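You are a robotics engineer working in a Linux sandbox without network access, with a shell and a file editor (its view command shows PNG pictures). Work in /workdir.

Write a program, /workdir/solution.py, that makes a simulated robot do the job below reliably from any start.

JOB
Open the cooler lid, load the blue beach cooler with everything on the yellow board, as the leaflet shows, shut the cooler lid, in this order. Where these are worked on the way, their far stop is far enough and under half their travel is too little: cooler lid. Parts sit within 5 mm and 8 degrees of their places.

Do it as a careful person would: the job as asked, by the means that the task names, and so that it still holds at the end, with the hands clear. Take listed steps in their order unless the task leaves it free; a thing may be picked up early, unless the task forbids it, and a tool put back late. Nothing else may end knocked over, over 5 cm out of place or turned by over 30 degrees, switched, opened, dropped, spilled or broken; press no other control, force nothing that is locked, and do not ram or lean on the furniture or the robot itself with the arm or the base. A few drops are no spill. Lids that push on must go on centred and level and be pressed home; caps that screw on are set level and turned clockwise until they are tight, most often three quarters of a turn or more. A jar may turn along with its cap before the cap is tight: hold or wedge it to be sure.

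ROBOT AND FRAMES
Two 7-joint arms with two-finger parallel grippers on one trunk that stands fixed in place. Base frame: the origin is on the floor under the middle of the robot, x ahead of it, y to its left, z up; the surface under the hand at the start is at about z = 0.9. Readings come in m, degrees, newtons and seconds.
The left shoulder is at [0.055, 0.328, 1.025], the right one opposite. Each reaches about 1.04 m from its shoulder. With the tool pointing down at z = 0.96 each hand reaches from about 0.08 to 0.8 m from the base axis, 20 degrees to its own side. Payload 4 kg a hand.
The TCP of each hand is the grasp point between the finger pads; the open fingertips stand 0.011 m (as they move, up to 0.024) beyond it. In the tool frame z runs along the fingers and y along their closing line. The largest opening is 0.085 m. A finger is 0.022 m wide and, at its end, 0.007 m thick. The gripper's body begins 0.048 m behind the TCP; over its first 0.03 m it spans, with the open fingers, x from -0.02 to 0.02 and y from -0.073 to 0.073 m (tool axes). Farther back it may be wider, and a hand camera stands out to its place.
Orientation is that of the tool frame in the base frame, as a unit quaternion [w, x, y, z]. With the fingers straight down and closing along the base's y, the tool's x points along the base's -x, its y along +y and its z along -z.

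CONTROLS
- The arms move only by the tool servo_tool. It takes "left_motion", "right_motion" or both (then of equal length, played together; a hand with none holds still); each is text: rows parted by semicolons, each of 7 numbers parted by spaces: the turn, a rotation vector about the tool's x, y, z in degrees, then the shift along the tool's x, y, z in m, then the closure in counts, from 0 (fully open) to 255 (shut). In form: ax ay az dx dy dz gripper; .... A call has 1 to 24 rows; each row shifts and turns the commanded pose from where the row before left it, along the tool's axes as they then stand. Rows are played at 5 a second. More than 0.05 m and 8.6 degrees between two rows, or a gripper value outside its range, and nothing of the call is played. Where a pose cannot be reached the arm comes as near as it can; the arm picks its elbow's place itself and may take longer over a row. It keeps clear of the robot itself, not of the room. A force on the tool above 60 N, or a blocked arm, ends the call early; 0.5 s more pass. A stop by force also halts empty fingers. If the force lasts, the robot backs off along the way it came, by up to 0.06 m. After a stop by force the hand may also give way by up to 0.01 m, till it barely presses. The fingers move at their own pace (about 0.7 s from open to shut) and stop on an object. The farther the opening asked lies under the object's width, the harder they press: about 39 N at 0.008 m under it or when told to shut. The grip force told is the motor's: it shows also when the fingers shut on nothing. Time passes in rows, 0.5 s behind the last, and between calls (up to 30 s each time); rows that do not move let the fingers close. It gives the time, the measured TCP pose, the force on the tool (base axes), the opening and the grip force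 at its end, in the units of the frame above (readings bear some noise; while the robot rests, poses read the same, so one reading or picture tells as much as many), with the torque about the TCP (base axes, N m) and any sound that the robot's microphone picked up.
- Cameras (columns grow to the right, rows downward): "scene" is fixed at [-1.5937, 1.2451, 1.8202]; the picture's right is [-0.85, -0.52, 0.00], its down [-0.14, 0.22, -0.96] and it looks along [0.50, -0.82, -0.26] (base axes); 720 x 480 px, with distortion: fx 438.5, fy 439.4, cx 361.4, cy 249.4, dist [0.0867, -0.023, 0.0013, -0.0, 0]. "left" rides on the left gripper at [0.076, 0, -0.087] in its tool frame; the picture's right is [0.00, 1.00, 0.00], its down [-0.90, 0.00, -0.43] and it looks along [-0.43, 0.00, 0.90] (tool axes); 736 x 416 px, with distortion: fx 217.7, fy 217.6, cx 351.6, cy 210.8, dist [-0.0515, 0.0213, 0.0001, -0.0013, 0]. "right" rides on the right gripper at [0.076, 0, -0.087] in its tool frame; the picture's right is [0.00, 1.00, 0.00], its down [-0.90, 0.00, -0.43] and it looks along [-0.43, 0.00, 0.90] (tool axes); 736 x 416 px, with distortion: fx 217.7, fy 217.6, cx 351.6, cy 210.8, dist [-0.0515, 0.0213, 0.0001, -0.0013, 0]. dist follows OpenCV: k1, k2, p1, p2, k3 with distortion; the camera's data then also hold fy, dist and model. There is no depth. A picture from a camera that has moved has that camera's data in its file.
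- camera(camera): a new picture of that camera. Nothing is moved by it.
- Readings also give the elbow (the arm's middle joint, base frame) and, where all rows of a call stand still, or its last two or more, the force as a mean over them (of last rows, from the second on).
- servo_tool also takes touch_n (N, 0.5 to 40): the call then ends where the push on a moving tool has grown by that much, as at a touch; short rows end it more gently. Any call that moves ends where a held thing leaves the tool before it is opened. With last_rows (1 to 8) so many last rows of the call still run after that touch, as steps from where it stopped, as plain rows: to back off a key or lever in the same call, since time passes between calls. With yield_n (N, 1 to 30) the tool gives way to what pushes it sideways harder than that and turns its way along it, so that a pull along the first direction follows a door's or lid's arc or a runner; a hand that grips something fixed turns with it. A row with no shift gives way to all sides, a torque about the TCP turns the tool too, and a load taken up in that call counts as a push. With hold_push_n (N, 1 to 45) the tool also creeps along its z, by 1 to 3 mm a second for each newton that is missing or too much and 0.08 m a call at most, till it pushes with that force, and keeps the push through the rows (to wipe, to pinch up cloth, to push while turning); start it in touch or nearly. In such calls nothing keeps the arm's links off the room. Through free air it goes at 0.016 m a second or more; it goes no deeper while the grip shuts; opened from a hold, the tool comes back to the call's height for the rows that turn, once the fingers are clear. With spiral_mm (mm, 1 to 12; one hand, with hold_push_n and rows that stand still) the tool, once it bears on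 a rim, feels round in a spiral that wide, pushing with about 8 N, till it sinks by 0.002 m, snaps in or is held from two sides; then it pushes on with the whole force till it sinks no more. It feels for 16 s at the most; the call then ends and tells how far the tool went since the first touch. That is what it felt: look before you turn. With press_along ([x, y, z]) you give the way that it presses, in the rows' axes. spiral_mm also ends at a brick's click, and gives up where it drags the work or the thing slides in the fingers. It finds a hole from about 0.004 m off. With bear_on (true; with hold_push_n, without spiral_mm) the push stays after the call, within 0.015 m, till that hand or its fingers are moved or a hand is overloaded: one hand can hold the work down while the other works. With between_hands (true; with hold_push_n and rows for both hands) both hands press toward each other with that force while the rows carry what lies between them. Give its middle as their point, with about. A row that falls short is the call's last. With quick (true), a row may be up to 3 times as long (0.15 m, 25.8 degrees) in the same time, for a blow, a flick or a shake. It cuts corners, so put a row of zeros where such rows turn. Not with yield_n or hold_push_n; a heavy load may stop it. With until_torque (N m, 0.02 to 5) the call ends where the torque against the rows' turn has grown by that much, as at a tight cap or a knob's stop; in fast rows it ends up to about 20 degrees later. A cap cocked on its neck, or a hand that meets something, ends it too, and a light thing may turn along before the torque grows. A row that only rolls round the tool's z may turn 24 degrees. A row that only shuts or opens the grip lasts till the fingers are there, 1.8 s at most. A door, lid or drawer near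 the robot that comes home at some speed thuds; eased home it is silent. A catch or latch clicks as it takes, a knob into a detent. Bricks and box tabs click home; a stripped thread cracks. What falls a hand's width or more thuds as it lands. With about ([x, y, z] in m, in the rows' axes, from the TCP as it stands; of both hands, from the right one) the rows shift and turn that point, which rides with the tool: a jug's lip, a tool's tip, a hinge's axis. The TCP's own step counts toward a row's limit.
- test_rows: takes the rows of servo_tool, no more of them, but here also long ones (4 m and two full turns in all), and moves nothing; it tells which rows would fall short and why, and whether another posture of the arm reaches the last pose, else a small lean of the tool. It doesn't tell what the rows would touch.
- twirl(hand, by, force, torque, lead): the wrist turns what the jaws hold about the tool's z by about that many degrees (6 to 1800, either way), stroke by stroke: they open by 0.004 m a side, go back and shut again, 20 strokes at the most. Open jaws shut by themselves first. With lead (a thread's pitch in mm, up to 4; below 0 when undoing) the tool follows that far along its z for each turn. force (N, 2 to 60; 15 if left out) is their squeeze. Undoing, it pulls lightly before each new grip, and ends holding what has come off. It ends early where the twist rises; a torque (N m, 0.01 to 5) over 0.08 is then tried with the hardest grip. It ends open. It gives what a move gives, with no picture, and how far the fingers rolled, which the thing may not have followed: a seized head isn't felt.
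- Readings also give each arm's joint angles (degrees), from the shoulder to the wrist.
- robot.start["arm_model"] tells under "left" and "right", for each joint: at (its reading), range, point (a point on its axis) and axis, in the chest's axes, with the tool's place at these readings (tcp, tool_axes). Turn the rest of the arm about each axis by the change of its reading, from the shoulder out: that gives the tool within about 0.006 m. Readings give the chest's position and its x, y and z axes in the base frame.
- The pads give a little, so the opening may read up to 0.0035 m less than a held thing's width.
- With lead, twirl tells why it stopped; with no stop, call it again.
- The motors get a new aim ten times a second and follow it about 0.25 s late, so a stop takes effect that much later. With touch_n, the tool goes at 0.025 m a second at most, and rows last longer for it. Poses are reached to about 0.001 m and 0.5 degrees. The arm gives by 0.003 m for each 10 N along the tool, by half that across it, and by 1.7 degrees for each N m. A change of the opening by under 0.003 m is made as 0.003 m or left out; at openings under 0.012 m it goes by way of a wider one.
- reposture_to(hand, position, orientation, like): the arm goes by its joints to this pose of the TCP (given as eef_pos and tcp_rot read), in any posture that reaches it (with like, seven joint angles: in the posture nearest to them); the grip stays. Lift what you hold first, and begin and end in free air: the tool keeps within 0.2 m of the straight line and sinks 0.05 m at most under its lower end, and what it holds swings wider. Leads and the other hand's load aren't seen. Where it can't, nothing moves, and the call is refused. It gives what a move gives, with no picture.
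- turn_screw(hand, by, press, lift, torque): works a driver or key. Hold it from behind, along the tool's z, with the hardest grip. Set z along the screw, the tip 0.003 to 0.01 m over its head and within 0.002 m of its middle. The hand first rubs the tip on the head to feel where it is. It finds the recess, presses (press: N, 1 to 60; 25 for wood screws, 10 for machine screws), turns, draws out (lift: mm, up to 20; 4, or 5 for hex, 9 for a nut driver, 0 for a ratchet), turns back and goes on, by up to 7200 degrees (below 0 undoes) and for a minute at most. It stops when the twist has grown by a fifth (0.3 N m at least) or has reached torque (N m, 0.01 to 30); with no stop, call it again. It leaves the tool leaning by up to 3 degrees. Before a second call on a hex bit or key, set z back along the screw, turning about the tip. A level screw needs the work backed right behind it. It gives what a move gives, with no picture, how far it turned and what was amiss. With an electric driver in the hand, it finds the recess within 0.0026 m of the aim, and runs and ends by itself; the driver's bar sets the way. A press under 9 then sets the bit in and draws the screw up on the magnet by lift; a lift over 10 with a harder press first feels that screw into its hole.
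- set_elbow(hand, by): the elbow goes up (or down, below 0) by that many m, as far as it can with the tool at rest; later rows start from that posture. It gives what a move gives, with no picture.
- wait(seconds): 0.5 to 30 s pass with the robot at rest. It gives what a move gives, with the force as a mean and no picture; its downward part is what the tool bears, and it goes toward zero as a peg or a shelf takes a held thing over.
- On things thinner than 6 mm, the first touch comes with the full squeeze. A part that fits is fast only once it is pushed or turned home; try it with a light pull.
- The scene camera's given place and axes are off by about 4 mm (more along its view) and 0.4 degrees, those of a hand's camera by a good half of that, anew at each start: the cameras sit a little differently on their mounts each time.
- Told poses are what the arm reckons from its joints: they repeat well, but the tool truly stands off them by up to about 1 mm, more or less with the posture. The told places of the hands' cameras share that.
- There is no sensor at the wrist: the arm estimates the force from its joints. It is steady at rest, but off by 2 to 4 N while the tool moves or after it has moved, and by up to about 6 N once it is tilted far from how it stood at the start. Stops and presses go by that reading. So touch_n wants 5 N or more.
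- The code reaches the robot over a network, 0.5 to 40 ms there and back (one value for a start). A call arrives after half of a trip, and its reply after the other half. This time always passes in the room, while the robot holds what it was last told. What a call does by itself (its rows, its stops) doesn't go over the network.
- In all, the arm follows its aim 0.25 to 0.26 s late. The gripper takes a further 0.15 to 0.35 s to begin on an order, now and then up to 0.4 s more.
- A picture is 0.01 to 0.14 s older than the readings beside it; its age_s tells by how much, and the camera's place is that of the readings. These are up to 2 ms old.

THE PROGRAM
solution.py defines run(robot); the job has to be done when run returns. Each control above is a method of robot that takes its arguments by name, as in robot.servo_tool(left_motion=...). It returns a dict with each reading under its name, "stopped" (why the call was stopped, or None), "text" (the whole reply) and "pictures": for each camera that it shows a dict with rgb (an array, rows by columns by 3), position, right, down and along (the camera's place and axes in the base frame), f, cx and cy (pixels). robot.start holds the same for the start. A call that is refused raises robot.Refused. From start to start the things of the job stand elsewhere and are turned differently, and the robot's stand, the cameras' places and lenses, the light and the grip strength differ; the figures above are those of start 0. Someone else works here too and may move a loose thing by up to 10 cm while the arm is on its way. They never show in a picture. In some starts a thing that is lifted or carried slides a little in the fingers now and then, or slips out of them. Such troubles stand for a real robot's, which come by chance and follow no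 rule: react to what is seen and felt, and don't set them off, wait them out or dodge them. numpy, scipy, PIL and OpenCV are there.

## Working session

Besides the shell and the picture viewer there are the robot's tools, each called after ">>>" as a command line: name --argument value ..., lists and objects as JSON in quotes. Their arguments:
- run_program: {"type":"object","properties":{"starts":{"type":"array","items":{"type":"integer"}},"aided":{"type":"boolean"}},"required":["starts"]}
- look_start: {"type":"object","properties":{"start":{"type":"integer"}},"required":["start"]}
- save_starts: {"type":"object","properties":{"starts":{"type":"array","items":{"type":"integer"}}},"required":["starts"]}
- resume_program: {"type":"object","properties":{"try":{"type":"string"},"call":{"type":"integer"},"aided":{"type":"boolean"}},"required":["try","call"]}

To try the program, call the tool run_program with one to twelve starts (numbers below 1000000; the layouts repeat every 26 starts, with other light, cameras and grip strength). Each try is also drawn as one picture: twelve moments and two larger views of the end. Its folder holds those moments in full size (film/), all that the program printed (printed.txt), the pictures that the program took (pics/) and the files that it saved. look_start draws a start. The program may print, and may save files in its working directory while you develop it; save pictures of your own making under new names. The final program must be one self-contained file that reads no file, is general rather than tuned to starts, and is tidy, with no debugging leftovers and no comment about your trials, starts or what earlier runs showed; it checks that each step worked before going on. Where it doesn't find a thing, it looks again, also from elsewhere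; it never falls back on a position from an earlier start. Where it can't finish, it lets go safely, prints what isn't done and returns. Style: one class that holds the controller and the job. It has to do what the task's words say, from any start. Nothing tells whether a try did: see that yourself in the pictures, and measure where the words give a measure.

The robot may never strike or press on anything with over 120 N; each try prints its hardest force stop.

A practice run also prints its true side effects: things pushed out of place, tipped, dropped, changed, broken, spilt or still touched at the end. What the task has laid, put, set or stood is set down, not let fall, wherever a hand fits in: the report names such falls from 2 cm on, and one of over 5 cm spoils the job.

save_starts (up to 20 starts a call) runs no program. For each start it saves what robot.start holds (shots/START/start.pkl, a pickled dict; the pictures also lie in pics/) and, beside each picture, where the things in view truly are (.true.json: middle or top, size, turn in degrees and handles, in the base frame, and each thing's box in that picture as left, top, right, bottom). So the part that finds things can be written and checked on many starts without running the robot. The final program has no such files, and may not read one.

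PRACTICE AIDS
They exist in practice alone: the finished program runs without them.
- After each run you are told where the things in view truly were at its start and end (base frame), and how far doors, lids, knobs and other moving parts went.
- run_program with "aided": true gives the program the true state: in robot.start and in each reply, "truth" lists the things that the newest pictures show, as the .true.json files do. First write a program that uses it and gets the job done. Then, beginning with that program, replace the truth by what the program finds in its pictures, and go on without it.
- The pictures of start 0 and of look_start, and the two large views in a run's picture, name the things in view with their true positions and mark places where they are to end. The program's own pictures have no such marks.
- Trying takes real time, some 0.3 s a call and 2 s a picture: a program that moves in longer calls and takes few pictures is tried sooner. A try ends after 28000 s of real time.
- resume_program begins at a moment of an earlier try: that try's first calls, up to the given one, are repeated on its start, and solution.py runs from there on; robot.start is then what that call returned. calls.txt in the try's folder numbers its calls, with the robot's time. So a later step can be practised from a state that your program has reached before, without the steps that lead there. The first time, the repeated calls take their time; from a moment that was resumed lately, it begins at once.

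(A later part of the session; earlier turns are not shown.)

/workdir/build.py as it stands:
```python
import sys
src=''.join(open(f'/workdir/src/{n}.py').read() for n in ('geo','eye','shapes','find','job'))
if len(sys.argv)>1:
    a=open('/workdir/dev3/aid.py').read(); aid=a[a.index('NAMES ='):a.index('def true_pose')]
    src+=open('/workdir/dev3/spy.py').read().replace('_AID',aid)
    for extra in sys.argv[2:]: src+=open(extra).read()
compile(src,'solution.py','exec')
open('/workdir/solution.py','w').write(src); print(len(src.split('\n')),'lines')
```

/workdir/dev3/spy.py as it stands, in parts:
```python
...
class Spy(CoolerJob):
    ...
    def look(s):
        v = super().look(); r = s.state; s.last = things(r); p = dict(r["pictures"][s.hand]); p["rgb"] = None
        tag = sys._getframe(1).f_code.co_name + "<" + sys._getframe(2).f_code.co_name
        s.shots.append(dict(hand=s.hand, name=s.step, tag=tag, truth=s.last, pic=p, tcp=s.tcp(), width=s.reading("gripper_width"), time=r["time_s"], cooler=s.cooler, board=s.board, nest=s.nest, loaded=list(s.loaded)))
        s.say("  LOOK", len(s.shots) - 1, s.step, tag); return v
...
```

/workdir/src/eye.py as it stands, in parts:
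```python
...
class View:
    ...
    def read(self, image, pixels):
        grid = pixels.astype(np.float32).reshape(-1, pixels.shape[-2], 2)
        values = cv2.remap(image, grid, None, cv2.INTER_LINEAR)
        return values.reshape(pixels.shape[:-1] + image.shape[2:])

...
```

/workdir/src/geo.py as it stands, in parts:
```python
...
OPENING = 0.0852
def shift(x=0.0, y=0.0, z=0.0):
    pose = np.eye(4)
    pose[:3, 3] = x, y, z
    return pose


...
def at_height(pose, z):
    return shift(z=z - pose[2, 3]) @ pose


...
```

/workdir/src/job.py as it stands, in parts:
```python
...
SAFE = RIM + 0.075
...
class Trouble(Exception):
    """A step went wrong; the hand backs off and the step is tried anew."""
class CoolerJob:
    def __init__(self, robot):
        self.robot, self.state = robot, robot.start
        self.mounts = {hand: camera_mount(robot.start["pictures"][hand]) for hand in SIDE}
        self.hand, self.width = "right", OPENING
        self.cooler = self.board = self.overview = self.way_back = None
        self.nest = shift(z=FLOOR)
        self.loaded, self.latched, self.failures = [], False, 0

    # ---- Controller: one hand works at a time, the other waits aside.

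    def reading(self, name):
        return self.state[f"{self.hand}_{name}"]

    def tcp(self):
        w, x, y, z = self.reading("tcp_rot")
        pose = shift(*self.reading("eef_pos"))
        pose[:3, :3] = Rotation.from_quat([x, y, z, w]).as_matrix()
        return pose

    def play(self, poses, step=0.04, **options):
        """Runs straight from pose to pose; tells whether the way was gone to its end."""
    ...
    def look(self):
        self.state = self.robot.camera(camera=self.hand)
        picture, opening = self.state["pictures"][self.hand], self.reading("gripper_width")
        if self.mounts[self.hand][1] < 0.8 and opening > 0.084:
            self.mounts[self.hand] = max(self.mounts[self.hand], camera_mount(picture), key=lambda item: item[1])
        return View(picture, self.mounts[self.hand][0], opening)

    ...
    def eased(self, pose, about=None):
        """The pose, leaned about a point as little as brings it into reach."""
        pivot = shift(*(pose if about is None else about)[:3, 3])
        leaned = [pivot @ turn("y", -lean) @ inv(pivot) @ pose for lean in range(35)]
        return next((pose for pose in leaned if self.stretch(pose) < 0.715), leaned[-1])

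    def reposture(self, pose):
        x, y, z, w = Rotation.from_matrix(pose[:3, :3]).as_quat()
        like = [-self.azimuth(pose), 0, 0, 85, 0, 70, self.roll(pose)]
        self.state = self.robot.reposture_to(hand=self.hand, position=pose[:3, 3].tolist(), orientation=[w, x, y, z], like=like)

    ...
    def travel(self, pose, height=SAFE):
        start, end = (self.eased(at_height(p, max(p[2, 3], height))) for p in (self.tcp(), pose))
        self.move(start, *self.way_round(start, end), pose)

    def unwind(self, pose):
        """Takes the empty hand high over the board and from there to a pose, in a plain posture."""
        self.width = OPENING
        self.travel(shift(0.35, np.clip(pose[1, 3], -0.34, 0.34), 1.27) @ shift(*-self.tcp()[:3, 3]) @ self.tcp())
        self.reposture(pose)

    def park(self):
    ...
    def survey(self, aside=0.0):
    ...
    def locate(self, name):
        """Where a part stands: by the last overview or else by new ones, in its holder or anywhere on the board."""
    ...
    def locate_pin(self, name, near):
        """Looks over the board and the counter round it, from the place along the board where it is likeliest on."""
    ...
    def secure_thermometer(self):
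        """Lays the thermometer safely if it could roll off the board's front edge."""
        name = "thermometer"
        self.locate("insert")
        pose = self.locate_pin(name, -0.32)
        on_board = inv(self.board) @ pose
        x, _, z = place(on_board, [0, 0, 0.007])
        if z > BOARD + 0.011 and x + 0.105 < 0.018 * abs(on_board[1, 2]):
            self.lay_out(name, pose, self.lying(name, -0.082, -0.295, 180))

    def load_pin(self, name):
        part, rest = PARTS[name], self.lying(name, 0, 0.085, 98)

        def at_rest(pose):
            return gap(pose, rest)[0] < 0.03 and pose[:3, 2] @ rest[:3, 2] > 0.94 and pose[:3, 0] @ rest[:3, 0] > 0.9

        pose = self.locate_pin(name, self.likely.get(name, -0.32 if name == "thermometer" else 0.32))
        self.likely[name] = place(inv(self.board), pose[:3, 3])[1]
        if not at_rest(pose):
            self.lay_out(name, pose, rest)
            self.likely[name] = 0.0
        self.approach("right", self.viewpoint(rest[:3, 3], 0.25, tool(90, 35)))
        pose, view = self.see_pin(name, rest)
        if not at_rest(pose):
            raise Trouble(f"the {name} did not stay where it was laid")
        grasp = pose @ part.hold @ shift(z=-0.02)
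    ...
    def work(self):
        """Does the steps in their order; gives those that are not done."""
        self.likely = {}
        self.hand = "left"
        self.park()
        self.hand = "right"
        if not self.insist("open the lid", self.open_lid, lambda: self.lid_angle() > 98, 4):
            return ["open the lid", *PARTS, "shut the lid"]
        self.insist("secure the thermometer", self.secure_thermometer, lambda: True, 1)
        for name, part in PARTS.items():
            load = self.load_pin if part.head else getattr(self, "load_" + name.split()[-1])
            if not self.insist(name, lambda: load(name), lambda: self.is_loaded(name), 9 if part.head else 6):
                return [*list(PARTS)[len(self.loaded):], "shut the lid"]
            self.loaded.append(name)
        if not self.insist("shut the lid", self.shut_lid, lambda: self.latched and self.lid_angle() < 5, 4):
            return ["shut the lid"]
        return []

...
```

```bash
cd /workdir && cat dev3/ctl.py; cat dev3/aid.py | head -80
```

```text
import numpy as np
import cv2
from scipy.spatial.transform import Rotation

COUNTER = 0.900
BOARD = COUNTER + 0.012
RIM = COUNTER + 0.165
FLOOR = COUNTER + 0.018
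OPENING = 0.0852
CAMERA = np.array([0.076, 0.0, -0.087])
SIDE = {"left": 1, "right": -1}
PINS = {"thermometer": dict(tube=0.048, stem=0.044, lies=0.016, width=0.032, hold=(0.002, 0.004)),
        "marker": dict(tube=-0.048, stem=0.046, lies=0.006, width=0.030, hold=(-0.0057, 0.008))}
SLOTS = {"yellow": 0.0785, "blue": 0.0355, "green": -0.0785, "red": -0.0355}


class Trouble(Exception):
    pass


def shift(x=0.0, y=0.0, z=0.0):
    pose = np.eye(4)
    pose[:3, 3] = x, y, z
    return pose


def turn(axis, degrees):
    pose = np.eye(4)
    pose[:3, :3] = Rotation.from_euler(axis, degrees, degrees=True).as_matrix()
    return pose


def tool(yaw=0.0, pitch=0.0, spin=0.0):
    return turn("z", yaw) @ turn("y", -pitch) @ turn("x", 180) @ turn("z", spin)


def place(pose, points):
    return np.asarray(points) @ pose[:3, :3].T + pose[:3, 3]


def inv(pose):
    return np.linalg.inv(pose)


def heading(pose):
    return np.degrees(np.arctan2(pose[1, 0], pose[0, 0]))


def wrap(angle, period=360.0):
    return (angle + period / 2) % period - period / 2


def gap(a, b):
    return np.linalg.norm(a[:3, 3] - b[:3, 3]), np.degrees(Rotation.from_matrix(a[:3, :3].T @ b[:3, :3]).magnitude())


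def blend(a, b, share):
    pose = shift(*((1 - share) * a[:3, 3] + share * b[:3, 3]))
    twist = Rotation.from_matrix(a[:3, :3].T @ b[:3, :3]).as_rotvec()
    pose[:3, :3] = a[:3, :3] @ Rotation.from_rotvec(share * twist).as_matrix()
    return pose


def at_height(pose, z):
    return shift(z=z - pose[2, 3]) @ pose


def fingertip(width):
    return 0.011 + 0.93 * (np.sqrt(0.05715 ** 2 - (0.0376 - (OPENING - width) / 2) ** 2) - 0.043)


class CoolerJob:
    def __init__(self, robot):
        self.robot = robot
        self.state = robot.start
        self.width = {"left": OPENING, "right": OPENING}
        self.cooler = self.insert = self.board = None
        self.loaded = set()

    # ---- controller
    def tcp(self, hand):
        w, x, y, z = self.state[hand + "_tcp_rot"]
        pose = shift(*self.state[hand + "_eef_pos"])
        pose[:3, :3] = Rotation.from_quat([x, y, z, w]).as_matrix()
        return pose

    def rows(self, hand, poses, step=0.04):
        closure = int(np.clip(round(255 * (1 - self.width[hand] / OPENING)), 0, 255))
        rows, here = [], self.tcp(hand)
        for pose in poses:
            distance, angle = gap(here, pose)
            count = int(max(1, np.ceil(distance / step), np.ceil(angle / min(7.5, 250 * step))))
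            twist = Rotation.from_matrix(here[:3, :3].T @ pose[:3, :3]).as_rotvec() / count
            for k in range(count):
                axes = here[:3, :3] @ Rotation.from_rotvec(twist * k).as_matrix()
                row = [*np.degrees(twist), *(axes.T @ (pose[:3, 3] - here[:3, 3]) / count)]
                rows.append(" ".join(f"{v:.5f}" for v in row) + f" {closure}")
            here = pose
        return rows

    def play(self, hand, rows, **options):
        for first in range(0, len(rows), 24):
            self.state = self.robot.servo_tool(**{hand + "_motion": "; ".join(rows[first:first + 24])}, **options)
            if self.state["stopped"] or "out of reach" in self.state["text"]:
                return False
        return True

    def move(self, hand, *poses, step=0.04):
        done = self.play(hand, self.rows(hand, poses, step))
        distance, angle = gap(self.tcp(hand), poses[-1])
        self.note("move", hand, poses[-1])
        if not done or distance > 0.006 or angle > 3:
            raise Trouble(f"the {hand} hand did not get where it was sent: " + self.state["text"][-400:])

    def feel(self, hand, pose, force=6, step=0.005):
        for _ in range(2):
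            if self.play(hand, self.rows(hand, [pose], step), touch_n=force):
                break
        self.note("feel", hand, pose)
        return gap(self.tcp(hand), pose)[0]

    def grip(self, hand, width):
        self.width[hand] = width
        self.play(hand, self.rows(hand, [self.tcp(hand)]))
        self.note("grip", hand, self.tcp(hand))
        return self.state[hand + "_gripper_width"]

    def wrist(self, hand, pose):
        return pose[:3, 3] - 0.309 * pose[:3, 2] - [0.06, 0.33 * SIDE[hand], 1.025]

    def stretch(self, hand, pose):
        return np.linalg.norm(self.wrist(hand, pose))

    def azimuth(self, hand, pose):
        x, y, _ = self.wrist(hand, pose)
        return np.degrees(np.arctan2(y, x))

    def roll(self, hand, pose):
        return wrap(np.degrees(np.arctan2(pose[0, 1], -pose[1, 1])) - self.azimuth(hand, pose))

    def reposture(self, hand, pose):
        azimuth, roll = self.azimuth(hand, pose), self.roll(hand, pose)
        qx, qy, qz, qw = Rotation.from_matrix(pose[:3, :3]).as_quat()
        try:
            self.state = self.robot.reposture_to(hand=hand, position=pose[:3, 3].tolist(), orientation=[qw, qx, qy, qz],
                                                 like=[-azimuth, 0.0, 0.0, 85.0, 0.0, 70.0, float(roll)])
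        except self.robot.Refused as refusal:
            raise Trouble(f"the {hand} arm cannot take the posture: {refusal}")
        self.note("repo", hand, pose)

    def travel(self, hand, pose, height=RIM + 0.075):
        here = self.tcp(hand)
        self.move(hand, at_height(here, max(here[2, 3], height)), at_height(pose, max(pose[2, 3], height)), pose)

    def approach(self, hand, pose):
        """Takes the empty hand to a pose over the board, by way of an unwound posture high above it."""
        self.use(hand)
        here = self.tcp(hand)
        hub = shift(0.36, 0.28 * SIDE[hand], 1.26) @ tool(0, 20)
        joints = self.state[hand + "_joint angles"]
        if abs(joints[0]) > 70 or abs(joints[2]) > 70 or abs(joints[6]) > 100:
            self.move(hand, at_height(here, max(here[2, 3], RIM + 0.075)), shift(*(hub[:3, 3] - here[:3, 3])) @ here)
            self.reposture(hand, hub)
        self.travel(hand, pose)

    def park(self, hand):
        here = self.tcp(hand)
        spot = shift(0.30, 0.52 * SIDE[hand], 1.30) @ tool(30 * SIDE[hand], 20)
        if gap(here, spot)[0] < 0.01:
            return
        self.width[hand] = OPENING
        self.move(hand, at_height(here, max(here[2, 3], RIM + 0.075)), shift(0.34 - here[0, 3], 0.36 * SIDE[hand] - here[1, 3], 1.28 - here[2, 3]) @ here)
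        self.reposture(hand, spot)

    def use(self, hand):
        self.park("left" if hand == "right" else "right")

    def viewpoint(self, target, distance, attitude, up=12):
        sight = attitude[:3, :3] @ [-np.sin(np.radians(up)), 0, np.cos(np.radians(up))]
        return shift(*(np.asarray(target) - distance * sight - attitude[:3, :3] @ CAMERA)) @ attitude

    # ---- lid
    def lid_hold(self, angle):
        radius = 0.2245 - np.interp(angle, [45, 80], [0, 0.0015])
        point = shift(0.107, 0, RIM + 0.001) @ turn("y", angle) @ shift(-radius, 0, 0.013)
        pitch = np.interp(angle, [0, 45, 85, 108], [52, 66, 66, 56])
        return self.cooler @ shift(*point[:3, 3]) @ tool(0, pitch) @ shift(z=-0.0076)

    def open_lid(self):
        hand = "right"
        self.move(hand, shift(0.36, -0.2, 1.27) @ tool(0, 45))
        self.cooler = self.see(hand, "shut cooler", "far")
        self.move(hand, self.viewpoint((self.cooler @ [-0.06, 0, RIM, 1])[:3], 0.27, tool(0, 50)))
        self.cooler = self.see(hand, "shut cooler", "mid")
        self.move(hand, self.lid_hold(0) @ shift(z=-0.05))
        self.cooler = self.see(hand, "shut cooler", "near")
        self.move(hand, self.lid_hold(0) @ shift(z=-0.03), self.lid_hold(0), step=0.01)
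        self.grip(hand, 0.0779)
        self.move(hand, *[self.lid_hold(a) for a in np.linspace(3, 106, 35)])
        self.grip(hand, OPENING)
        self.move(hand, shift(-0.06, 0, 0.02) @ self.tcp(hand), self.over_cooler())
        self.cooler = self.see(hand, "open cooler", "mid")

    def over_cooler(self):
        return self.cooler @ shift(-0.065, 0, RIM + 0.11) @ tool(0, 25)

    def shut_lid(self):
        hand = "right"
        self.use(hand)
        self.width[hand] = OPENING
        self.approach(hand, self.over_cooler())
        self.cooler = self.see(hand, "open cooler", "end")
        hold = self.lid_hold(108)
        self.move(hand, shift(-0.09, 0, 0.03) @ hold)
        self.see(hand, "open cooler", "lid")
        self.move(hand, shift(-0.04, 0, 0.013) @ hold, hold, step=0.01)
        self.grip(hand, 0.0779)
        self.play(hand, self.rows(hand, [self.lid_hold(a) for a in np.linspace(105, 9, 33)]))
        for angle in np.arange(7, -4, -1.0):
            self.play(hand, self.rows(hand, [self.lid_hold(angle)]))
            self.note("lid", hand, self.lid_hold(angle))
            if "click" in self.state["text"] or self.state[hand + "_force"][2] > 30:
                break
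        self.grip(hand, OPENING)
        self.move(hand, self.lid_hold(0) @ shift(z=-0.05), step=0.02)
        self.see(hand, "shut cooler", "endnear")
        self.move(hand, self.viewpoint((self.cooler @ [-0.06, 0, RIM, 1])[:3], 0.27, tool(0, 50)))
        self.see(hand, "shut cooler", "end")

    # ---- parts
    def survey(self):
        hand = "right"
        self.width[hand] = OPENING
        self.approach(hand, self.cooler @ shift(-0.32, 0.07, 1.22) @ tool(0, 22))
        self.board = self.see(hand, "board", "survey")

    def pick(self, hand, name, part, hold, width, opening):
        self.use(hand)
        self.width[hand] = OPENING
        azimuth = np.degrees(np.arctan2(part[1, 3] - 0.33 * SIDE[hand], 0.6))
        self.approach(hand, self.viewpoint((part @ [0, 0, 0.06, 1])[:3], 0.27, turn("x", 0.4 * azimuth) @ tool(0, 20)))
        part = self.see(hand, name, "mid", part)
        if name == "insert" and abs(wrap(heading(part) - azimuth)) > 90:
            part = part @ turn("z", 180)
        part = self.home_in(hand, name, part, lambda pose: shift(z=0.06) @ pose @ hold)
        self.width[hand] = opening
        self.move(hand, shift(z=0.04) @ part @ hold)
        self.feel(hand, part @ hold)
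        self.grip(hand, 0.0)
        held = inv(self.tcp(hand)) @ part
        if name == "insert":
            far = max(place(part, [[x, y, 0] for x in (-0.0825, 0.0825) for y in (-0.1225, 0.1225)])[:, 0])
            up = shift(z=0.012) @ self.tcp(hand)
            self.move(hand, up, shift(min(0, self.cooler[0, 3] - 0.16 - far)) @ up, step=0.01)
        self.move(hand, shift(z=0.045) @ self.tcp(hand), step=0.01)
        here = self.tcp(hand)
        aside = here[1, 3] - self.cooler[1, 3]
        self.move(hand, shift(z=0.075) @ here, shift(0, np.clip(aside, -0.25, 0.25) - aside, 0.13) @ here, step=0.025)
        self.see(hand, name, "held", self.tcp(hand) @ held)
        return held

    def within_reach(self, hand, part, held):
        for lean in range(0, 35, 1):
            pose = part @ turn("y", -lean) @ inv(held)
            if self.stretch(hand, pose) < 0.715:
                break
        return pose

    def eased(self, hand, pose):
        return self.within_reach(hand, shift(*pose[:3, 3]), inv(pose) @ shift(*pose[:3, 3]))

    def load_insert(self):
        hand = "right"
        part = self.see(None, "insert", "survey")
        hold = shift(z=0.100) @ tool(0, 22) @ shift(z=0.004 - fingertip(0.01))
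        held = self.pick(hand, "insert", part, hold, 0.01, 0.04)
        self.move(hand, self.cooler @ shift(z=RIM + 0.02) @ inv(held), step=0.025)
        self.cooler = self.see(hand, "open cooler", "hover insert")
        self.see(None, "insert", "hover", self.tcp(hand) @ held)
        self.move(hand, self.cooler @ shift(z=RIM + 0.008) @ inv(held), step=0.01)
        self.feel(hand, self.cooler @ shift(z=RIM - 0.02) @ inv(held), step=0.002)
        self.feel(hand, self.cooler @ shift(z=FLOOR - 0.002) @ inv(held), force=8)
        self.grip(hand, 0.04)
        self.move(hand, shift(z=0.06) @ self.tcp(hand), self.over_cooler(), step=0.03)
        self.check(hand, "insert")

    def check(self, hand, name):
        self.grip(hand, OPENING)
        self.cooler = self.see(hand, "open cooler", "after " + name)
        self.insert = self.see(None, "insert", "seated", self.cooler)
        self.loaded.add(name)

    def load_stone(self, side):
        hand = "right"
        name = "left stone" if side > 0 else "right stone"
        part = self.see(None, name, "survey")
        hold = shift(z=0.089) @ tool(90 * side, 28) @ shift(z=-fingertip(0.03))
        held = self.pick(hand, name, part, hold, 0.03, 0.055)
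        seat = self.insert @ shift(0, 0.1095 * side, 0.020)
        self.move(hand, self.within_reach(hand, seat @ shift(0, -0.02 * side, 0.16), held), step=0.025)
        self.move(hand, *[self.within_reach(hand, seat @ shift(0, -y * side, z), held) for y, z in ((0.015, 0.13), (0.008, 0.10), (0.004, 0.07), (0, 0.05))], step=0.02)
        self.see(hand, name, "hover", self.tcp(hand) @ held)
        self.feel(hand, self.within_reach(hand, seat @ shift(z=0.025), held), step=0.003)
        self.feel(hand, seat @ shift(z=-0.0015) @ inv(held))
        self.grip(hand, 0.05)
        self.move(hand, self.eased(hand, shift(0, -0.008 * side, 0.04) @ self.tcp(hand)), step=0.02)
        self.move(hand, self.eased(hand, shift(-0.06, -0.05 * side, 0.06) @ self.tcp(hand)), self.over_cooler())
        self.check(hand, name)

    def load_pack(self, colour):
        name = colour + " pack"
        part = self.see(None, name, "survey")
        y = SLOTS[colour]
        hold = shift(z=0.0485) @ tool(0, 24) @ shift(z=-0.036 - fingertip(0.026))
        ends = shift(z=0.12) @ part @ hold, self.insert @ shift(0, y, 0.06) @ hold
        hand = min(SIDE, key=lambda h: max(self.stretch(h, pose) for pose in ends) + 0.02 * SIDE[h] * (1 if y < 0 else 0))
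        held = self.pick(hand, name, part, hold, 0.026, 0.055)
        lean = 6 * np.sign(y) if abs(y) > 0.05 else 0
        seat = self.insert @ shift(0, y + 0.001 * np.sign(y), 0.020 + 0.013 * np.sin(np.radians(abs(lean)))) @ turn("x", lean)
        self.move(hand, self.within_reach(hand, shift(z=0.16) @ seat, held), step=0.025)
        self.move(hand, *[self.within_reach(hand, shift(z=z) @ seat, held) for z in (0.12, 0.08, 0.05)], step=0.02)
        self.see(hand, name, "hover", self.tcp(hand) @ held)
        self.feel(hand, seat @ shift(z=-0.0015) @ inv(held))
        self.grip(hand, 0.030)
        self.move(hand, seat @ shift(z=0.035) @ inv(held), step=0.01)
        self.move(hand, shift(-0.03, 0, 0.04) @ self.tcp(hand), self.within_reach(hand, self.cooler @ shift(z=RIM), inv(self.over_cooler()) @ self.cooler @ shift(z=RIM)))
        self.check(hand, name)

    def clearance(self, pose, opening):
        """Least distance of the gripper from the board, its holders, the counter and the leaflet's place."""
        tip, half = fingertip(opening), opening / 2
        outline = [(0.011, half, tip), (0.011, half + 0.007, tip), (0.011, half + 0.013, tip - 0.006),
                   (0.014, half + 0.014, tip - 0.04), (0.014, half + 0.031, tip - 0.047), (0.018, 0.066, -0.075),
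                   (0.038, 0.03, -0.105), (0.045, 0.045, -0.25)]
        line = np.concatenate([np.linspace(a, b, 5) for a, b in zip(outline, outline[1:])])
        points = [line * [sx, sy, 1] for sx in (-1, 0, 1) for sy in (-1, 1)]
        points.append([[x, y, z] for x, z in ((0.088, -0.087), (0.1, -0.11), (-0.053, -0.087)) for y in (-0.02, 0.02)])
        x, y, z = place(inv(self.board) @ pose, np.concatenate(points)).T
        floor = np.minimum(z - COUNTER, np.maximum(np.maximum(abs(x) - 0.107, abs(y) - 0.462), z - BOARD))
        holders = np.maximum(abs(x) - 0.05, abs(abs(y) - 0.26) - 0.094)
        sockets = np.hypot(x, abs(y) - 0.41) - 0.009
        fixtures = np.maximum(np.minimum(holders, sockets), z - BOARD - 0.032)
        leaflet = np.maximum(y + 0.464, 0.87 * (0.55 * (z - BOARD) - 0.12 - x))
        if not self.loaded:
            for middle, half, radius in ((0.335, 0.013, 0.0575), (0.255, 0.013, 0.0575), (0.18, 0.012, 0.07)):
                fixtures = np.minimum(fixtures, np.maximum(abs(abs(y) - middle) - half, np.hypot(x, z - BOARD - 0.0485) - radius))
        return floor.min(), np.minimum(fixtures, leaflet).min()

    def pin_grasp(self, hand, name, part, rest):
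        """The best way to pinch a lying pin from above: its frame, rolled as the jaws will hold it, and the hold."""
        def strain(pose):
            floor, sides = self.clearance(pose, 0.016)
            return (400 * max(0, 0.0012 - floor) + 100 * max(0, 0.008 - sides)
                    + max(0, abs(self.roll(hand, pose)) - 140) / 40 + 10 * max(0, 0.36 - self.stretch(hand, pose)))

        options = []
        for pitch in (90, 75, 105, 62, 118):
            for spin in (0, 180):
                for depth in (0.008, 0.006, 0.004, 0.0025):
                    hold = shift(z=-0.02) @ tool(0, pitch, spin) @ shift(z=depth - fingertip(0.006))
                    cost = strain(rest @ hold) - 30 * depth + abs(pitch - 90) / 300
                    for roll in (0, -12, 12, -24, 24, -36, 36) if name == "thermometer" else (0,):
                        frame = part @ turn("z", roll)
                        options.append((cost + strain(frame @ hold) + abs(roll) / 300, frame, hold))
        cost, frame, hold = min(options, key=lambda option: option[0])
        self.debug("pin grasp", round(cost, 2), np.round(self.clearance(frame @ hold, 0.016), 4), (frame @ hold)[:3, 2].round(2), round(self.roll(hand, frame @ hold)), round(self.roll(hand, rest @ hold)))
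        return frame, hold

    def home_in(self, hand, name, part, station, tag="near"):
        """Looks at a part from the station that belongs to it, until it is found where it was last seen."""
        for _ in range(6):
            self.swing(hand, station(part))
            seen = self.see(hand, name, tag, part)
            distance, angle = gap(seen, part)
            if distance < 0.005 and angle < 8:
                return seen
            self.debug("MOVED", name, round(distance, 3), round(angle))
            self.move(hand, shift(z=0.05) @ self.tcp(hand))
            self.state = self.robot.wait(seconds=2.0)
            part = self.see(hand, name, "again", seen)
        raise Trouble(f"the {name} does not stay in one place")

    def swing(self, hand, pose, step=0.04):
        """Moves in a straight line, turning the wrist the way round that its last joint allows."""
        here = self.tcp(hand)
        twist = self.roll(hand, pose) - self.roll(hand, here)
        shares = (0.25, 0.5, 0.75) if abs(twist) > 90 else ()
        way = [blend(here @ turn("z", -twist * k), pose @ turn("z", twist * (1 - k)), k) for k in shares]
        self.move(hand, *way, pose, step=step)

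    def lying(self, name, x, y, stem):
        return self.board @ shift(x, y, BOARD + PINS[name]["lies"] + 0.0005) @ turn("z", stem + 180) @ turn("y", 90)

    def secure_thermometer(self):
        name = "thermometer"
        self.approach("right", self.viewpoint((self.board @ [-0.06, -0.3, BOARD, 1])[:3], 0.36, tool(0, 15), up=18))
        part = self.see("right", name, "early")
        x, y, z = place(inv(self.board) @ part, [0, 0, 0.007])
        across = abs((inv(self.board) @ part)[1, 2])
        self.debug("thermometer at", round(x, 3), round(y, 3), round(z, 3), round(across, 2))
        if z > BOARD + 0.011 and x + 0.105 < 0.018 * across:
            self.lay_out(name, part, self.lying(name, -0.082, -0.295, 180))

    def lay_out(self, name, part, rest):
        """Pinches a lying pin by its stem and lays it down again as given."""
        hand = "left" if part[1, 3] > self.board[1, 3] + 0.15 else "right"
        self.width[hand] = OPENING
        side = SIDE[hand]
        self.approach(hand, self.viewpoint(part[:3, 3], 0.30, turn("x", -20 if side < 0 else 0) @ tool(0, 15)))
        part = self.see(hand, name, "mid", part)
        self.width[hand] = 0.016

        def station(lying):
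            frame, hold = self.pin_grasp(hand, name, lying, rest)
            return frame @ hold @ shift(z=-0.085)

        self.swing(hand, station(part) @ shift(z=-0.08))
        part, hold = self.pin_grasp(hand, name, self.home_in(hand, name, part, station), rest)
        self.swing(hand, part @ hold @ shift(z=-0.05))
        self.move(hand, part @ hold @ shift(z=-0.03))
        self.feel(hand, part @ hold)
        self.grip(hand, 0.0)
        held = inv(self.tcp(hand)) @ part
        self.move(hand, self.tcp(hand) @ shift(z=-0.04), step=0.01)
        self.move(hand, self.tcp(hand) @ shift(z=-0.11))
        self.move(hand, at_height(self.tcp(hand), max(self.tcp(hand)[2, 3], BOARD + 0.15)))
        self.see(hand, name, "held", self.tcp(hand) @ held)
        down = rest @ inv(held)
        self.swing(hand, shift(z=0.14) @ down)
        self.move(hand, shift(z=0.025) @ down)
        self.feel(hand, down, step=0.003)
        self.grip(hand, 0.03)
        self.move(hand, shift(z=0.04) @ down, step=0.02)
        self.move(hand, shift(z=0.12) @ down)
        self.see(hand, name, "put down", rest)
        self.move(hand, shift(z=0.16) @ down)

    def load_pin(self, name, side):
        pin = PINS[name]
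        hand = "left" if side > 0 else "right"
        self.width[hand] = OPENING
        self.approach(hand, self.viewpoint((self.board @ [0, 0.27 * side, BOARD, 1])[:3], 0.40, tool(0, 15), up=18))
        part = self.see(hand, name, "far")
        hold = shift(pin["hold"][0], 0, pin["hold"][1]) @ tool(0, 24, 180) @ shift(z=-fingertip(pin["width"]))
        hand = "right"
        rest = self.lying(name, 0, 0.085, 98)
        for _ in range(4):
            self.lay_out(name, part, rest)
            self.width[hand] = OPENING
            self.approach(hand, self.viewpoint(rest[:3, 3], 0.25, tool(90, 35)))
            part = self.see(hand, name, "laid mid", rest)
            if gap(part, rest)[0] > 0.025 or gap(part, rest)[1] > 12:
                continue
            self.move(hand, shift(z=0.08) @ part @ hold @ shift(z=-0.02))
            self.move(hand, shift(z=0.025) @ part @ hold @ shift(z=-0.02))
            seen = self.see(hand, name, "laid near", part)
            if gap(seen, part)[0] < 0.004:
                self.width[hand] = pin["width"] + 0.016
                self.move(hand, shift(z=0.02) @ seen @ hold)
                self.feel(hand, seen @ hold)
                seen = self.see(hand, name, "laid grasp", seen)
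            if gap(seen, part)[0] < 0.004:
                break
            self.debug("MOVED laid", name)
            self.move(hand, shift(z=0.08) @ self.tcp(hand), self.viewpoint(rest[:3, 3], 0.28, tool(90, 35)))
            self.state = self.robot.wait(seconds=2.0)
            part = self.see(hand, name, "again", seen)
        part = seen
        self.grip(hand, 0.0)
        held = inv(self.tcp(hand)) @ part
        held[1, 3] = 0
        self.move(hand, shift(z=0.03) @ self.tcp(hand), step=0.01)
        self.move(hand, shift(z=0.19) @ self.tcp(hand))
        self.see(hand, name, "held2", self.tcp(hand) @ held)
        seat = self.insert @ shift(pin["tube"], 0, 0.096)
        hover = seat @ shift(z=pin["stem"] + 0.008) @ inv(held)
        high = seat @ shift(z=0.125) @ inv(held)
        self.move(hand, self.cooler @ shift(-0.17, 0, RIM + 0.10) @ tool(0, 24, 180), high)
        self.see(hand, name, "high", self.tcp(hand) @ held)
        self.move(hand, hover, step=0.02)
        part = self.see(hand, name, "hover", self.tcp(hand) @ held)
        self.feel(hand, seat @ shift(z=0.013) @ inv(held), step=0.002)
        self.see(hand, name, "in", self.tcp(hand) @ held)
        self.grip(hand, pin["width"] + 0.005)
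        self.move(hand, shift(z=0.04) @ self.tcp(hand), step=0.01)
        self.move(hand, shift(-0.03, 0, 0.06) @ self.tcp(hand))
        self.see(hand, name, "left in", seat)
        self.move(hand, self.cooler @ shift(-0.15, 0, RIM + 0.13) @ tool(90, 0), self.over_cooler())
        self.check(hand, name)

    def run(self):
        self.park("left")
        self.approach("right", shift(0.36, -0.28, 1.26) @ tool(0, 20))
        self.open_lid()
        self.survey()
        self.secure_thermometer()
        self.survey()
        self.load_insert()
        for side in (1, -1):
            self.load_stone(side)
        self.survey()
        for colour in SLOTS:
            self.load_pack(colour)
        self.load_pin("thermometer", -1)
        self.load_pin("marker", 1)
        self.shut_lid()

import pickle, traceback
NAMES = {"shut cooler": "beach cooler", "open cooler": "beach cooler", "board": "yellow parts board", "insert": "cooler insert",
         "thermometer": "dial thermometer", "marker": "table marker", "left stone": "warming stone", "right stone": "warming stone"}
def things(r):
    t = r.get("truth") or []
    return t if isinstance(t, list) else t["things"]
def true_pose(name, ts, near=None, board=None):
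    c = [t for t in ts if t["name"] == NAMES.get(name, name.replace(" pack", " tortilla pack"))]
    if "cooler" in name and not c:
        c = [dict(centre=[t["pivot"][0] - 0.107, t["pivot"][1], 0], yaw=-90) for t in ts if t["name"] == "cooler lid"]
    if not c: return None
    if "stone" in name:
        if near is not None: c.sort(key=lambda t: np.linalg.norm(np.array(t["centre"]) - near[:3, 3]))
        else:
            c = [t for t in c if t["centre"][2] < 0.975 and abs(t["centre"][2] - 0.965) < 0.003]
            if len(c) < 2: return None
            c.sort(key=lambda t: t["centre"][1] * (-1 if "left" in name else 1))
    t = c[0]; x, y, z = t["centre"]
    if name in PINS:
        P = shift(x, y, z) @ turn("z", t["yaw"] + 90) @ turn("y", -t["tilt"])
        if t["tilt"] > 45 and near is not None:
            Q = shift(x, y, z) @ turn("z", t["yaw"] - 90) @ turn("y", -t["tilt"])
            if Q[:3, 2] @ near[:3, 2] > P[:3, 2] @ near[:3, 2]: P = Q
        if t["tilt"] > 45: P = P @ turn("z", 180)
        return P @ shift(z=PINS[name]["stem"] - t["size"][2] / 2)
    z = 0 if "cooler" in name or name == "board" else t["foot_top_z"][0]
    h = heading(near) if near is not None else 0
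    return shift(x, y, z) @ turn("z", h + wrap(t["yaw"] + 90 - h, 180))
class Aided(CoolerJob):
    def __init__(s, robot):
        super().__init__(robot); s.log = open("log.txt", "w"); s.shots = []; s.last = things(robot.start); s.memo = {}
    def note(s, what, hand, pose):
        r = s.state; e = (s.tcp(hand)[:3, 3] - pose[:3, 3]) * 1000
        extra = [l[:160] for l in r["text"].split("\n") if "heard" in l or "reach" in l]
        print(f"{r['time_s']:6.1f} {what} {hand[0]}", pose[:3, 3].round(3), "e", e.round(1), "F", r[hand + "_force"], "w", r[hand + "_gripper_width"], r[hand + "_finger_force"],
              "J", np.round(r[hand + "_joint angles"]).astype(int), (r["stopped"] or "")[:110], *extra, file=s.log, flush=True)
    def debug(s, *a):
        print("   ##", *a, file=s.log, flush=True)
        if "MOVED" in str(a[0]): print(round(s.state["time_s"]), *a)
    def see(s, hand, name, tag, near=None):
        if hand:
            r = s.robot.camera(camera=hand); s.last = things(r)
            p = dict(r["pictures"][hand]); p["rgb"] = None
            s.shots.append(dict(hand=hand, name=name, tag=tag, truth=s.last, pic=p, tcp=s.tcp(hand), width=s.state[hand + "_gripper_width"], time=s.state["time_s"]))
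        if near is None and name in PINS: near = s.memo.get(name + "!")
        P = true_pose(name, s.last, near)
        if P is None and "stone" in name and near is None: P = true_pose(name, s.first)
        if P is None and "pack" in name and near is None: P = true_pose(name, s.first)
        if tag == "survey" and hand: s.first = s.last
        if P is not None and name in PINS: s.memo[name + "!"] = P
        if P is not None and near is not None and tag in ("held", "held2", "hover", "high", "in", "put down", "left in"):
            t = min([t for t in s.last if t["name"] == NAMES.get(name, name.replace(" pack", " tortilla pack"))], key=lambda t: np.linalg.norm(np.array(t["centre"]) - near[:3, 3]))
            mid = PINS[name]["stem"] - t["size"][2] / 2 if name in PINS else -t["size"][2] / 2
            e = (np.array(t["centre"]) - place(near, [0, 0, -mid])) * 1000
            tilt = t.get("tilt", 0) - np.degrees(np.arccos(np.clip(near[2, 2], -1, 1)))
            s.debug("inhand", name, tag, e.round(1), round(tilt))
            if tag != "left in" and (np.linalg.norm(e) > 3 or abs(tilt) > 3): print(round(s.state["time_s"]), "OFF", name, tag, e.round(), round(tilt))
        t = [(t["centre"], t.get("yaw"), t.get("tilt")) for t in s.last if t["name"] == NAMES.get(name, name.replace(" pack", " tortilla pack"))]
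        print("       see", name, tag, t, file=s.log, flush=True)
        if P is None: P = s.memo[name]
        s.memo[name] = P
        return P
def run(robot):
    j = Aided(robot)
    try: j.run(); print("done", j.state["time_s"])
    except Exception as e: print("FAIL", j.state["time_s"], repr(e)[:60], [l[:140] for l in str(e).split("\n") if "reach" in l or "stopped" in l], [f.lineno for f in traceback.extract_tb(e.__traceback__)])
    pickle.dump(j.shots, open("shots.pkl", "wb"))
```

```bash
cd /workdir && python3 - <<'E'
import re
p='src/job.py'; s=open(p).read()
def rep(a,b,n=1):
    global s
    assert s.count(a)>=1,a
    s=s.replace(a,b) if n==0 else s.replace(a,b,n)
rep('''        self.state = self.robot.camera(camera=self.hand)
        picture, opening = self.state["pictures"][self.hand], self.reading("gripper_width")
''','''        self.reply = self.robot.camera(camera=self.hand)
        picture, opening = self.reply["pictures"][self.hand], self.reading("gripper_width")
''')
rep('''        self.width = OPENING
        self.travel(shift(0.35, np.clip(pose[1, 3], -0.34, 0.34), 1.27) @ shift(*-self.tcp()[:3, 3]) @ self.tcp())
        self.reposture(pose)
''','''        here, self.width = self.tcp(), OPENING
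        high = shift(*([0.35, np.clip(pose[1, 3], -0.35, 0.35), 1.26] - here[:3, 3])) @ here
        self.play([self.eased(at_height(here, max(here[2, 3], SAFE))), high])
        if self.tcp()[2, 3] < SAFE + 0.03:
            raise Trouble(f"the {self.hand} hand does not get clear")
        self.reposture(pose)
''')
rep('''        self.loaded, self.latched, self.failures = [], False, 0
''','''        self.loaded, self.latched, self.failures = [], False, 0
        self.likely = {"thermometer": -0.32, "marker": 0.32}
''')
rep('''        self.likely = {}
''','')
rep('self.likely.get(name, -0.32 if name == "thermometer" else 0.32)','self.likely[name]')
rep('''        self.locate("insert")
        pose = self.locate_pin(name, -0.32)''','''        self.survey()
        pose = self.locate_pin(name, self.likely[name])''')
open(p,'w').write(s)
p='dev3/spy.py'; s=open(p).read()
rep('v = super().look(); r = s.state;','v = super().look(); r = s.reply;')
rep('time=r["time_s"]','time=s.state["time_s"]')
open(p,'w').write(s)
E
python3 build.py spy
```

```text
1211 lines
```

>>> run_program --starts '[0]' --aided true

```text
start 0: the program ran to its end; ended at 644 s after 371 calls; force stops 0; side effects: none; picture: runs/020_start0/film.png
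truly, at the start (base frame, m): cooler lid middle [0.603, -0.255, 1.078], turned to -0.0 degrees (shut 0.0, open 108.0); cooler insert middle [0.35, -0.246, 0.973], turned 170.0 degrees; warming stone middle [0.34, -0.01, 0.965], turned -90.0 degrees; warming stone middle [0.34, -0.37, 0.965], turned -90.0 degrees; yellow tortilla pack middle [0.34, -0.445, 0.965], turned -90.0 degrees; blue tortilla pack middle [0.34, 0.145, 0.965], turned -90.0 degrees; red tortilla pack middle [0.34, -0.525, 0.965], turned -90.0 degrees; green tortilla pack middle [0.34, 0.065, 0.965], turned -90.0 degrees; dial thermometer middle [0.258, -0.612, 0.928], turned -63.0 degrees; table marker middle [0.438, 0.163, 0.922], turned 99.0 degrees; cooler handle middle [0.507, -0.255, 1.0], turned to 112.0 degrees (shut 112.0, open 0.0); dial middle [0.54, 0.29, 0.948], turned to 0.0 degrees (shut 0.0, open 355.0); yellow parts board middle [0.34, -0.19, 0.922], turned -90.0 degrees; kitchen timer middle [0.54, 0.29, 0.917], turned -100.0 degrees; beach cooler middle [0.605, -0.255, 0.982], turned -90.0 degrees; middle drawer middle [0.369, -0.368, 0.754], slid to 0.0 (shut 0.0, open 0.38)
truly, at the end (base frame, m): cooler lid middle [0.762, -0.257, 1.166], turned to 108.0 degrees (shut 0.0, open 108.0); cooler insert middle [0.611, -0.258, 0.979], turned 90.0 degrees; warming stone middle [0.61, -0.147, 0.991], turned -90.0 degrees; warming stone middle [0.611, -0.37, 0.991], turned -89.0 degrees; yellow tortilla pack middle [0.613, -0.179, 0.991], turned -90.0 degrees; blue tortilla pack middle [0.612, -0.224, 0.991], turned -90.0 degrees; red tortilla pack middle [0.612, -0.293, 0.991], turned -90.0 degrees; green tortilla pack middle [0.613, -0.337, 0.991], turned -90.0 degrees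; dial thermometer middle [0.235, -0.485, 0.917], turned 84.0 degrees; table marker middle [0.439, 0.164, 0.922], turned 98.0 degrees
truly, parts that move: cooler lid turns from 0 (shut) to 108 (open) degrees: -0 at the start, -0 to 108 on the way, 108 at the end; cooler handle turns from 112 (shut) to 0 (open) degrees: 112 at the start, 112 to 112 on the way, 112 at the end; dial turns from 0 (shut) to 355 (open) degrees: 0 at the start, 0 to 0 on the way, 0 at the end; middle drawer slides from 0 (shut) to 380 (open) mm: 0 at the start, 0 to 0 on the way, 0 at the end; press lever turns from 0 (shut) to 183 (open) degrees: 183 at the start, 183 to 183 on the way, 183 at the end; right drawer slides from 0 (shut) to 380 (open) mm: 0 at the start, 0 to 0 on the way, 0 at the end; left drawer slides from 0 (shut) to 380 (open) mm: 0 at the start, 0 to 0 on the way, 0 at the end
insert: the insert sticks
   at 120 shot 10 load_insert
192 SLOW lower left stone 24
388 OFF locate thermometer [289. 102.   8.] 53
391 OFF pin thermometer [282. 112.  -1.] 32
thermometer: the thermometer lies where the fingers cannot get at it
   at 391 shot 42 load_pin>lay_out>pinch
401 OFF locate thermometer [ 229. -277.    8.] 52
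405 OFF pin thermometer [ 189. -305.   -6.] 15
thermometer: the thermometer lies where the fingers cannot get at it
   at 405 shot 45 load_pin>lay_out>pinch
437 OFF locate thermometer [ 116. -291.   -1.] 32
445 OFF pin thermometer [ 114. -279.   -6.] 15
thermometer: the thermometer lies where the fingers cannot get at it
   at 445 shot 53 load_pin>lay_out>pinch
468 OFF locate thermometer [284. 101.   8.] 53
471 OFF pin thermometer [276. 111.  -1.] 32
thermometer: the thermometer lies where the fingers cannot get at it
   at 471 shot 57 load_pin>lay_out>pinch
499 OFF locate thermometer [ 113. -293.    8.] 51
thermometer: the thermometer is no longer where it was
   at 507 shot 65 load_pin>lay_out>see_pin>see_pin
525 OFF locate thermometer [287. 102.   8.] 53
528 OFF pin thermometer [283. 112.  -1.] 32
thermometer: the thermometer lies where the fingers cannot get at it
   at 528 shot 69 load_pin>lay_out>pinch
556 OFF locate thermometer [289. 101.   8.] 53
563 OFF pin thermometer [282. 112.  -1.] 32
thermometer: the thermometer lies where the fingers cannot get at it
   at 563 shot 77 load_pin>lay_out>pinch
590 OFF locate thermometer [ 113. -294.    8.] 52
598 OFF pin thermometer [ 107. -292.   -6.] 15
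thermometer: the thermometer lies where the fingers cannot get at it
   at 598 shot 85 load_pin>lay_out>pinch
630 OFF locate thermometer [284. 102.   7.] 52
thermometer: the thermometer is no longer where it was
   at 637 shot 93 load_pin>lay_out>see_pin>see_pin
Not done: thermometer, marker, shut the lid
644
```

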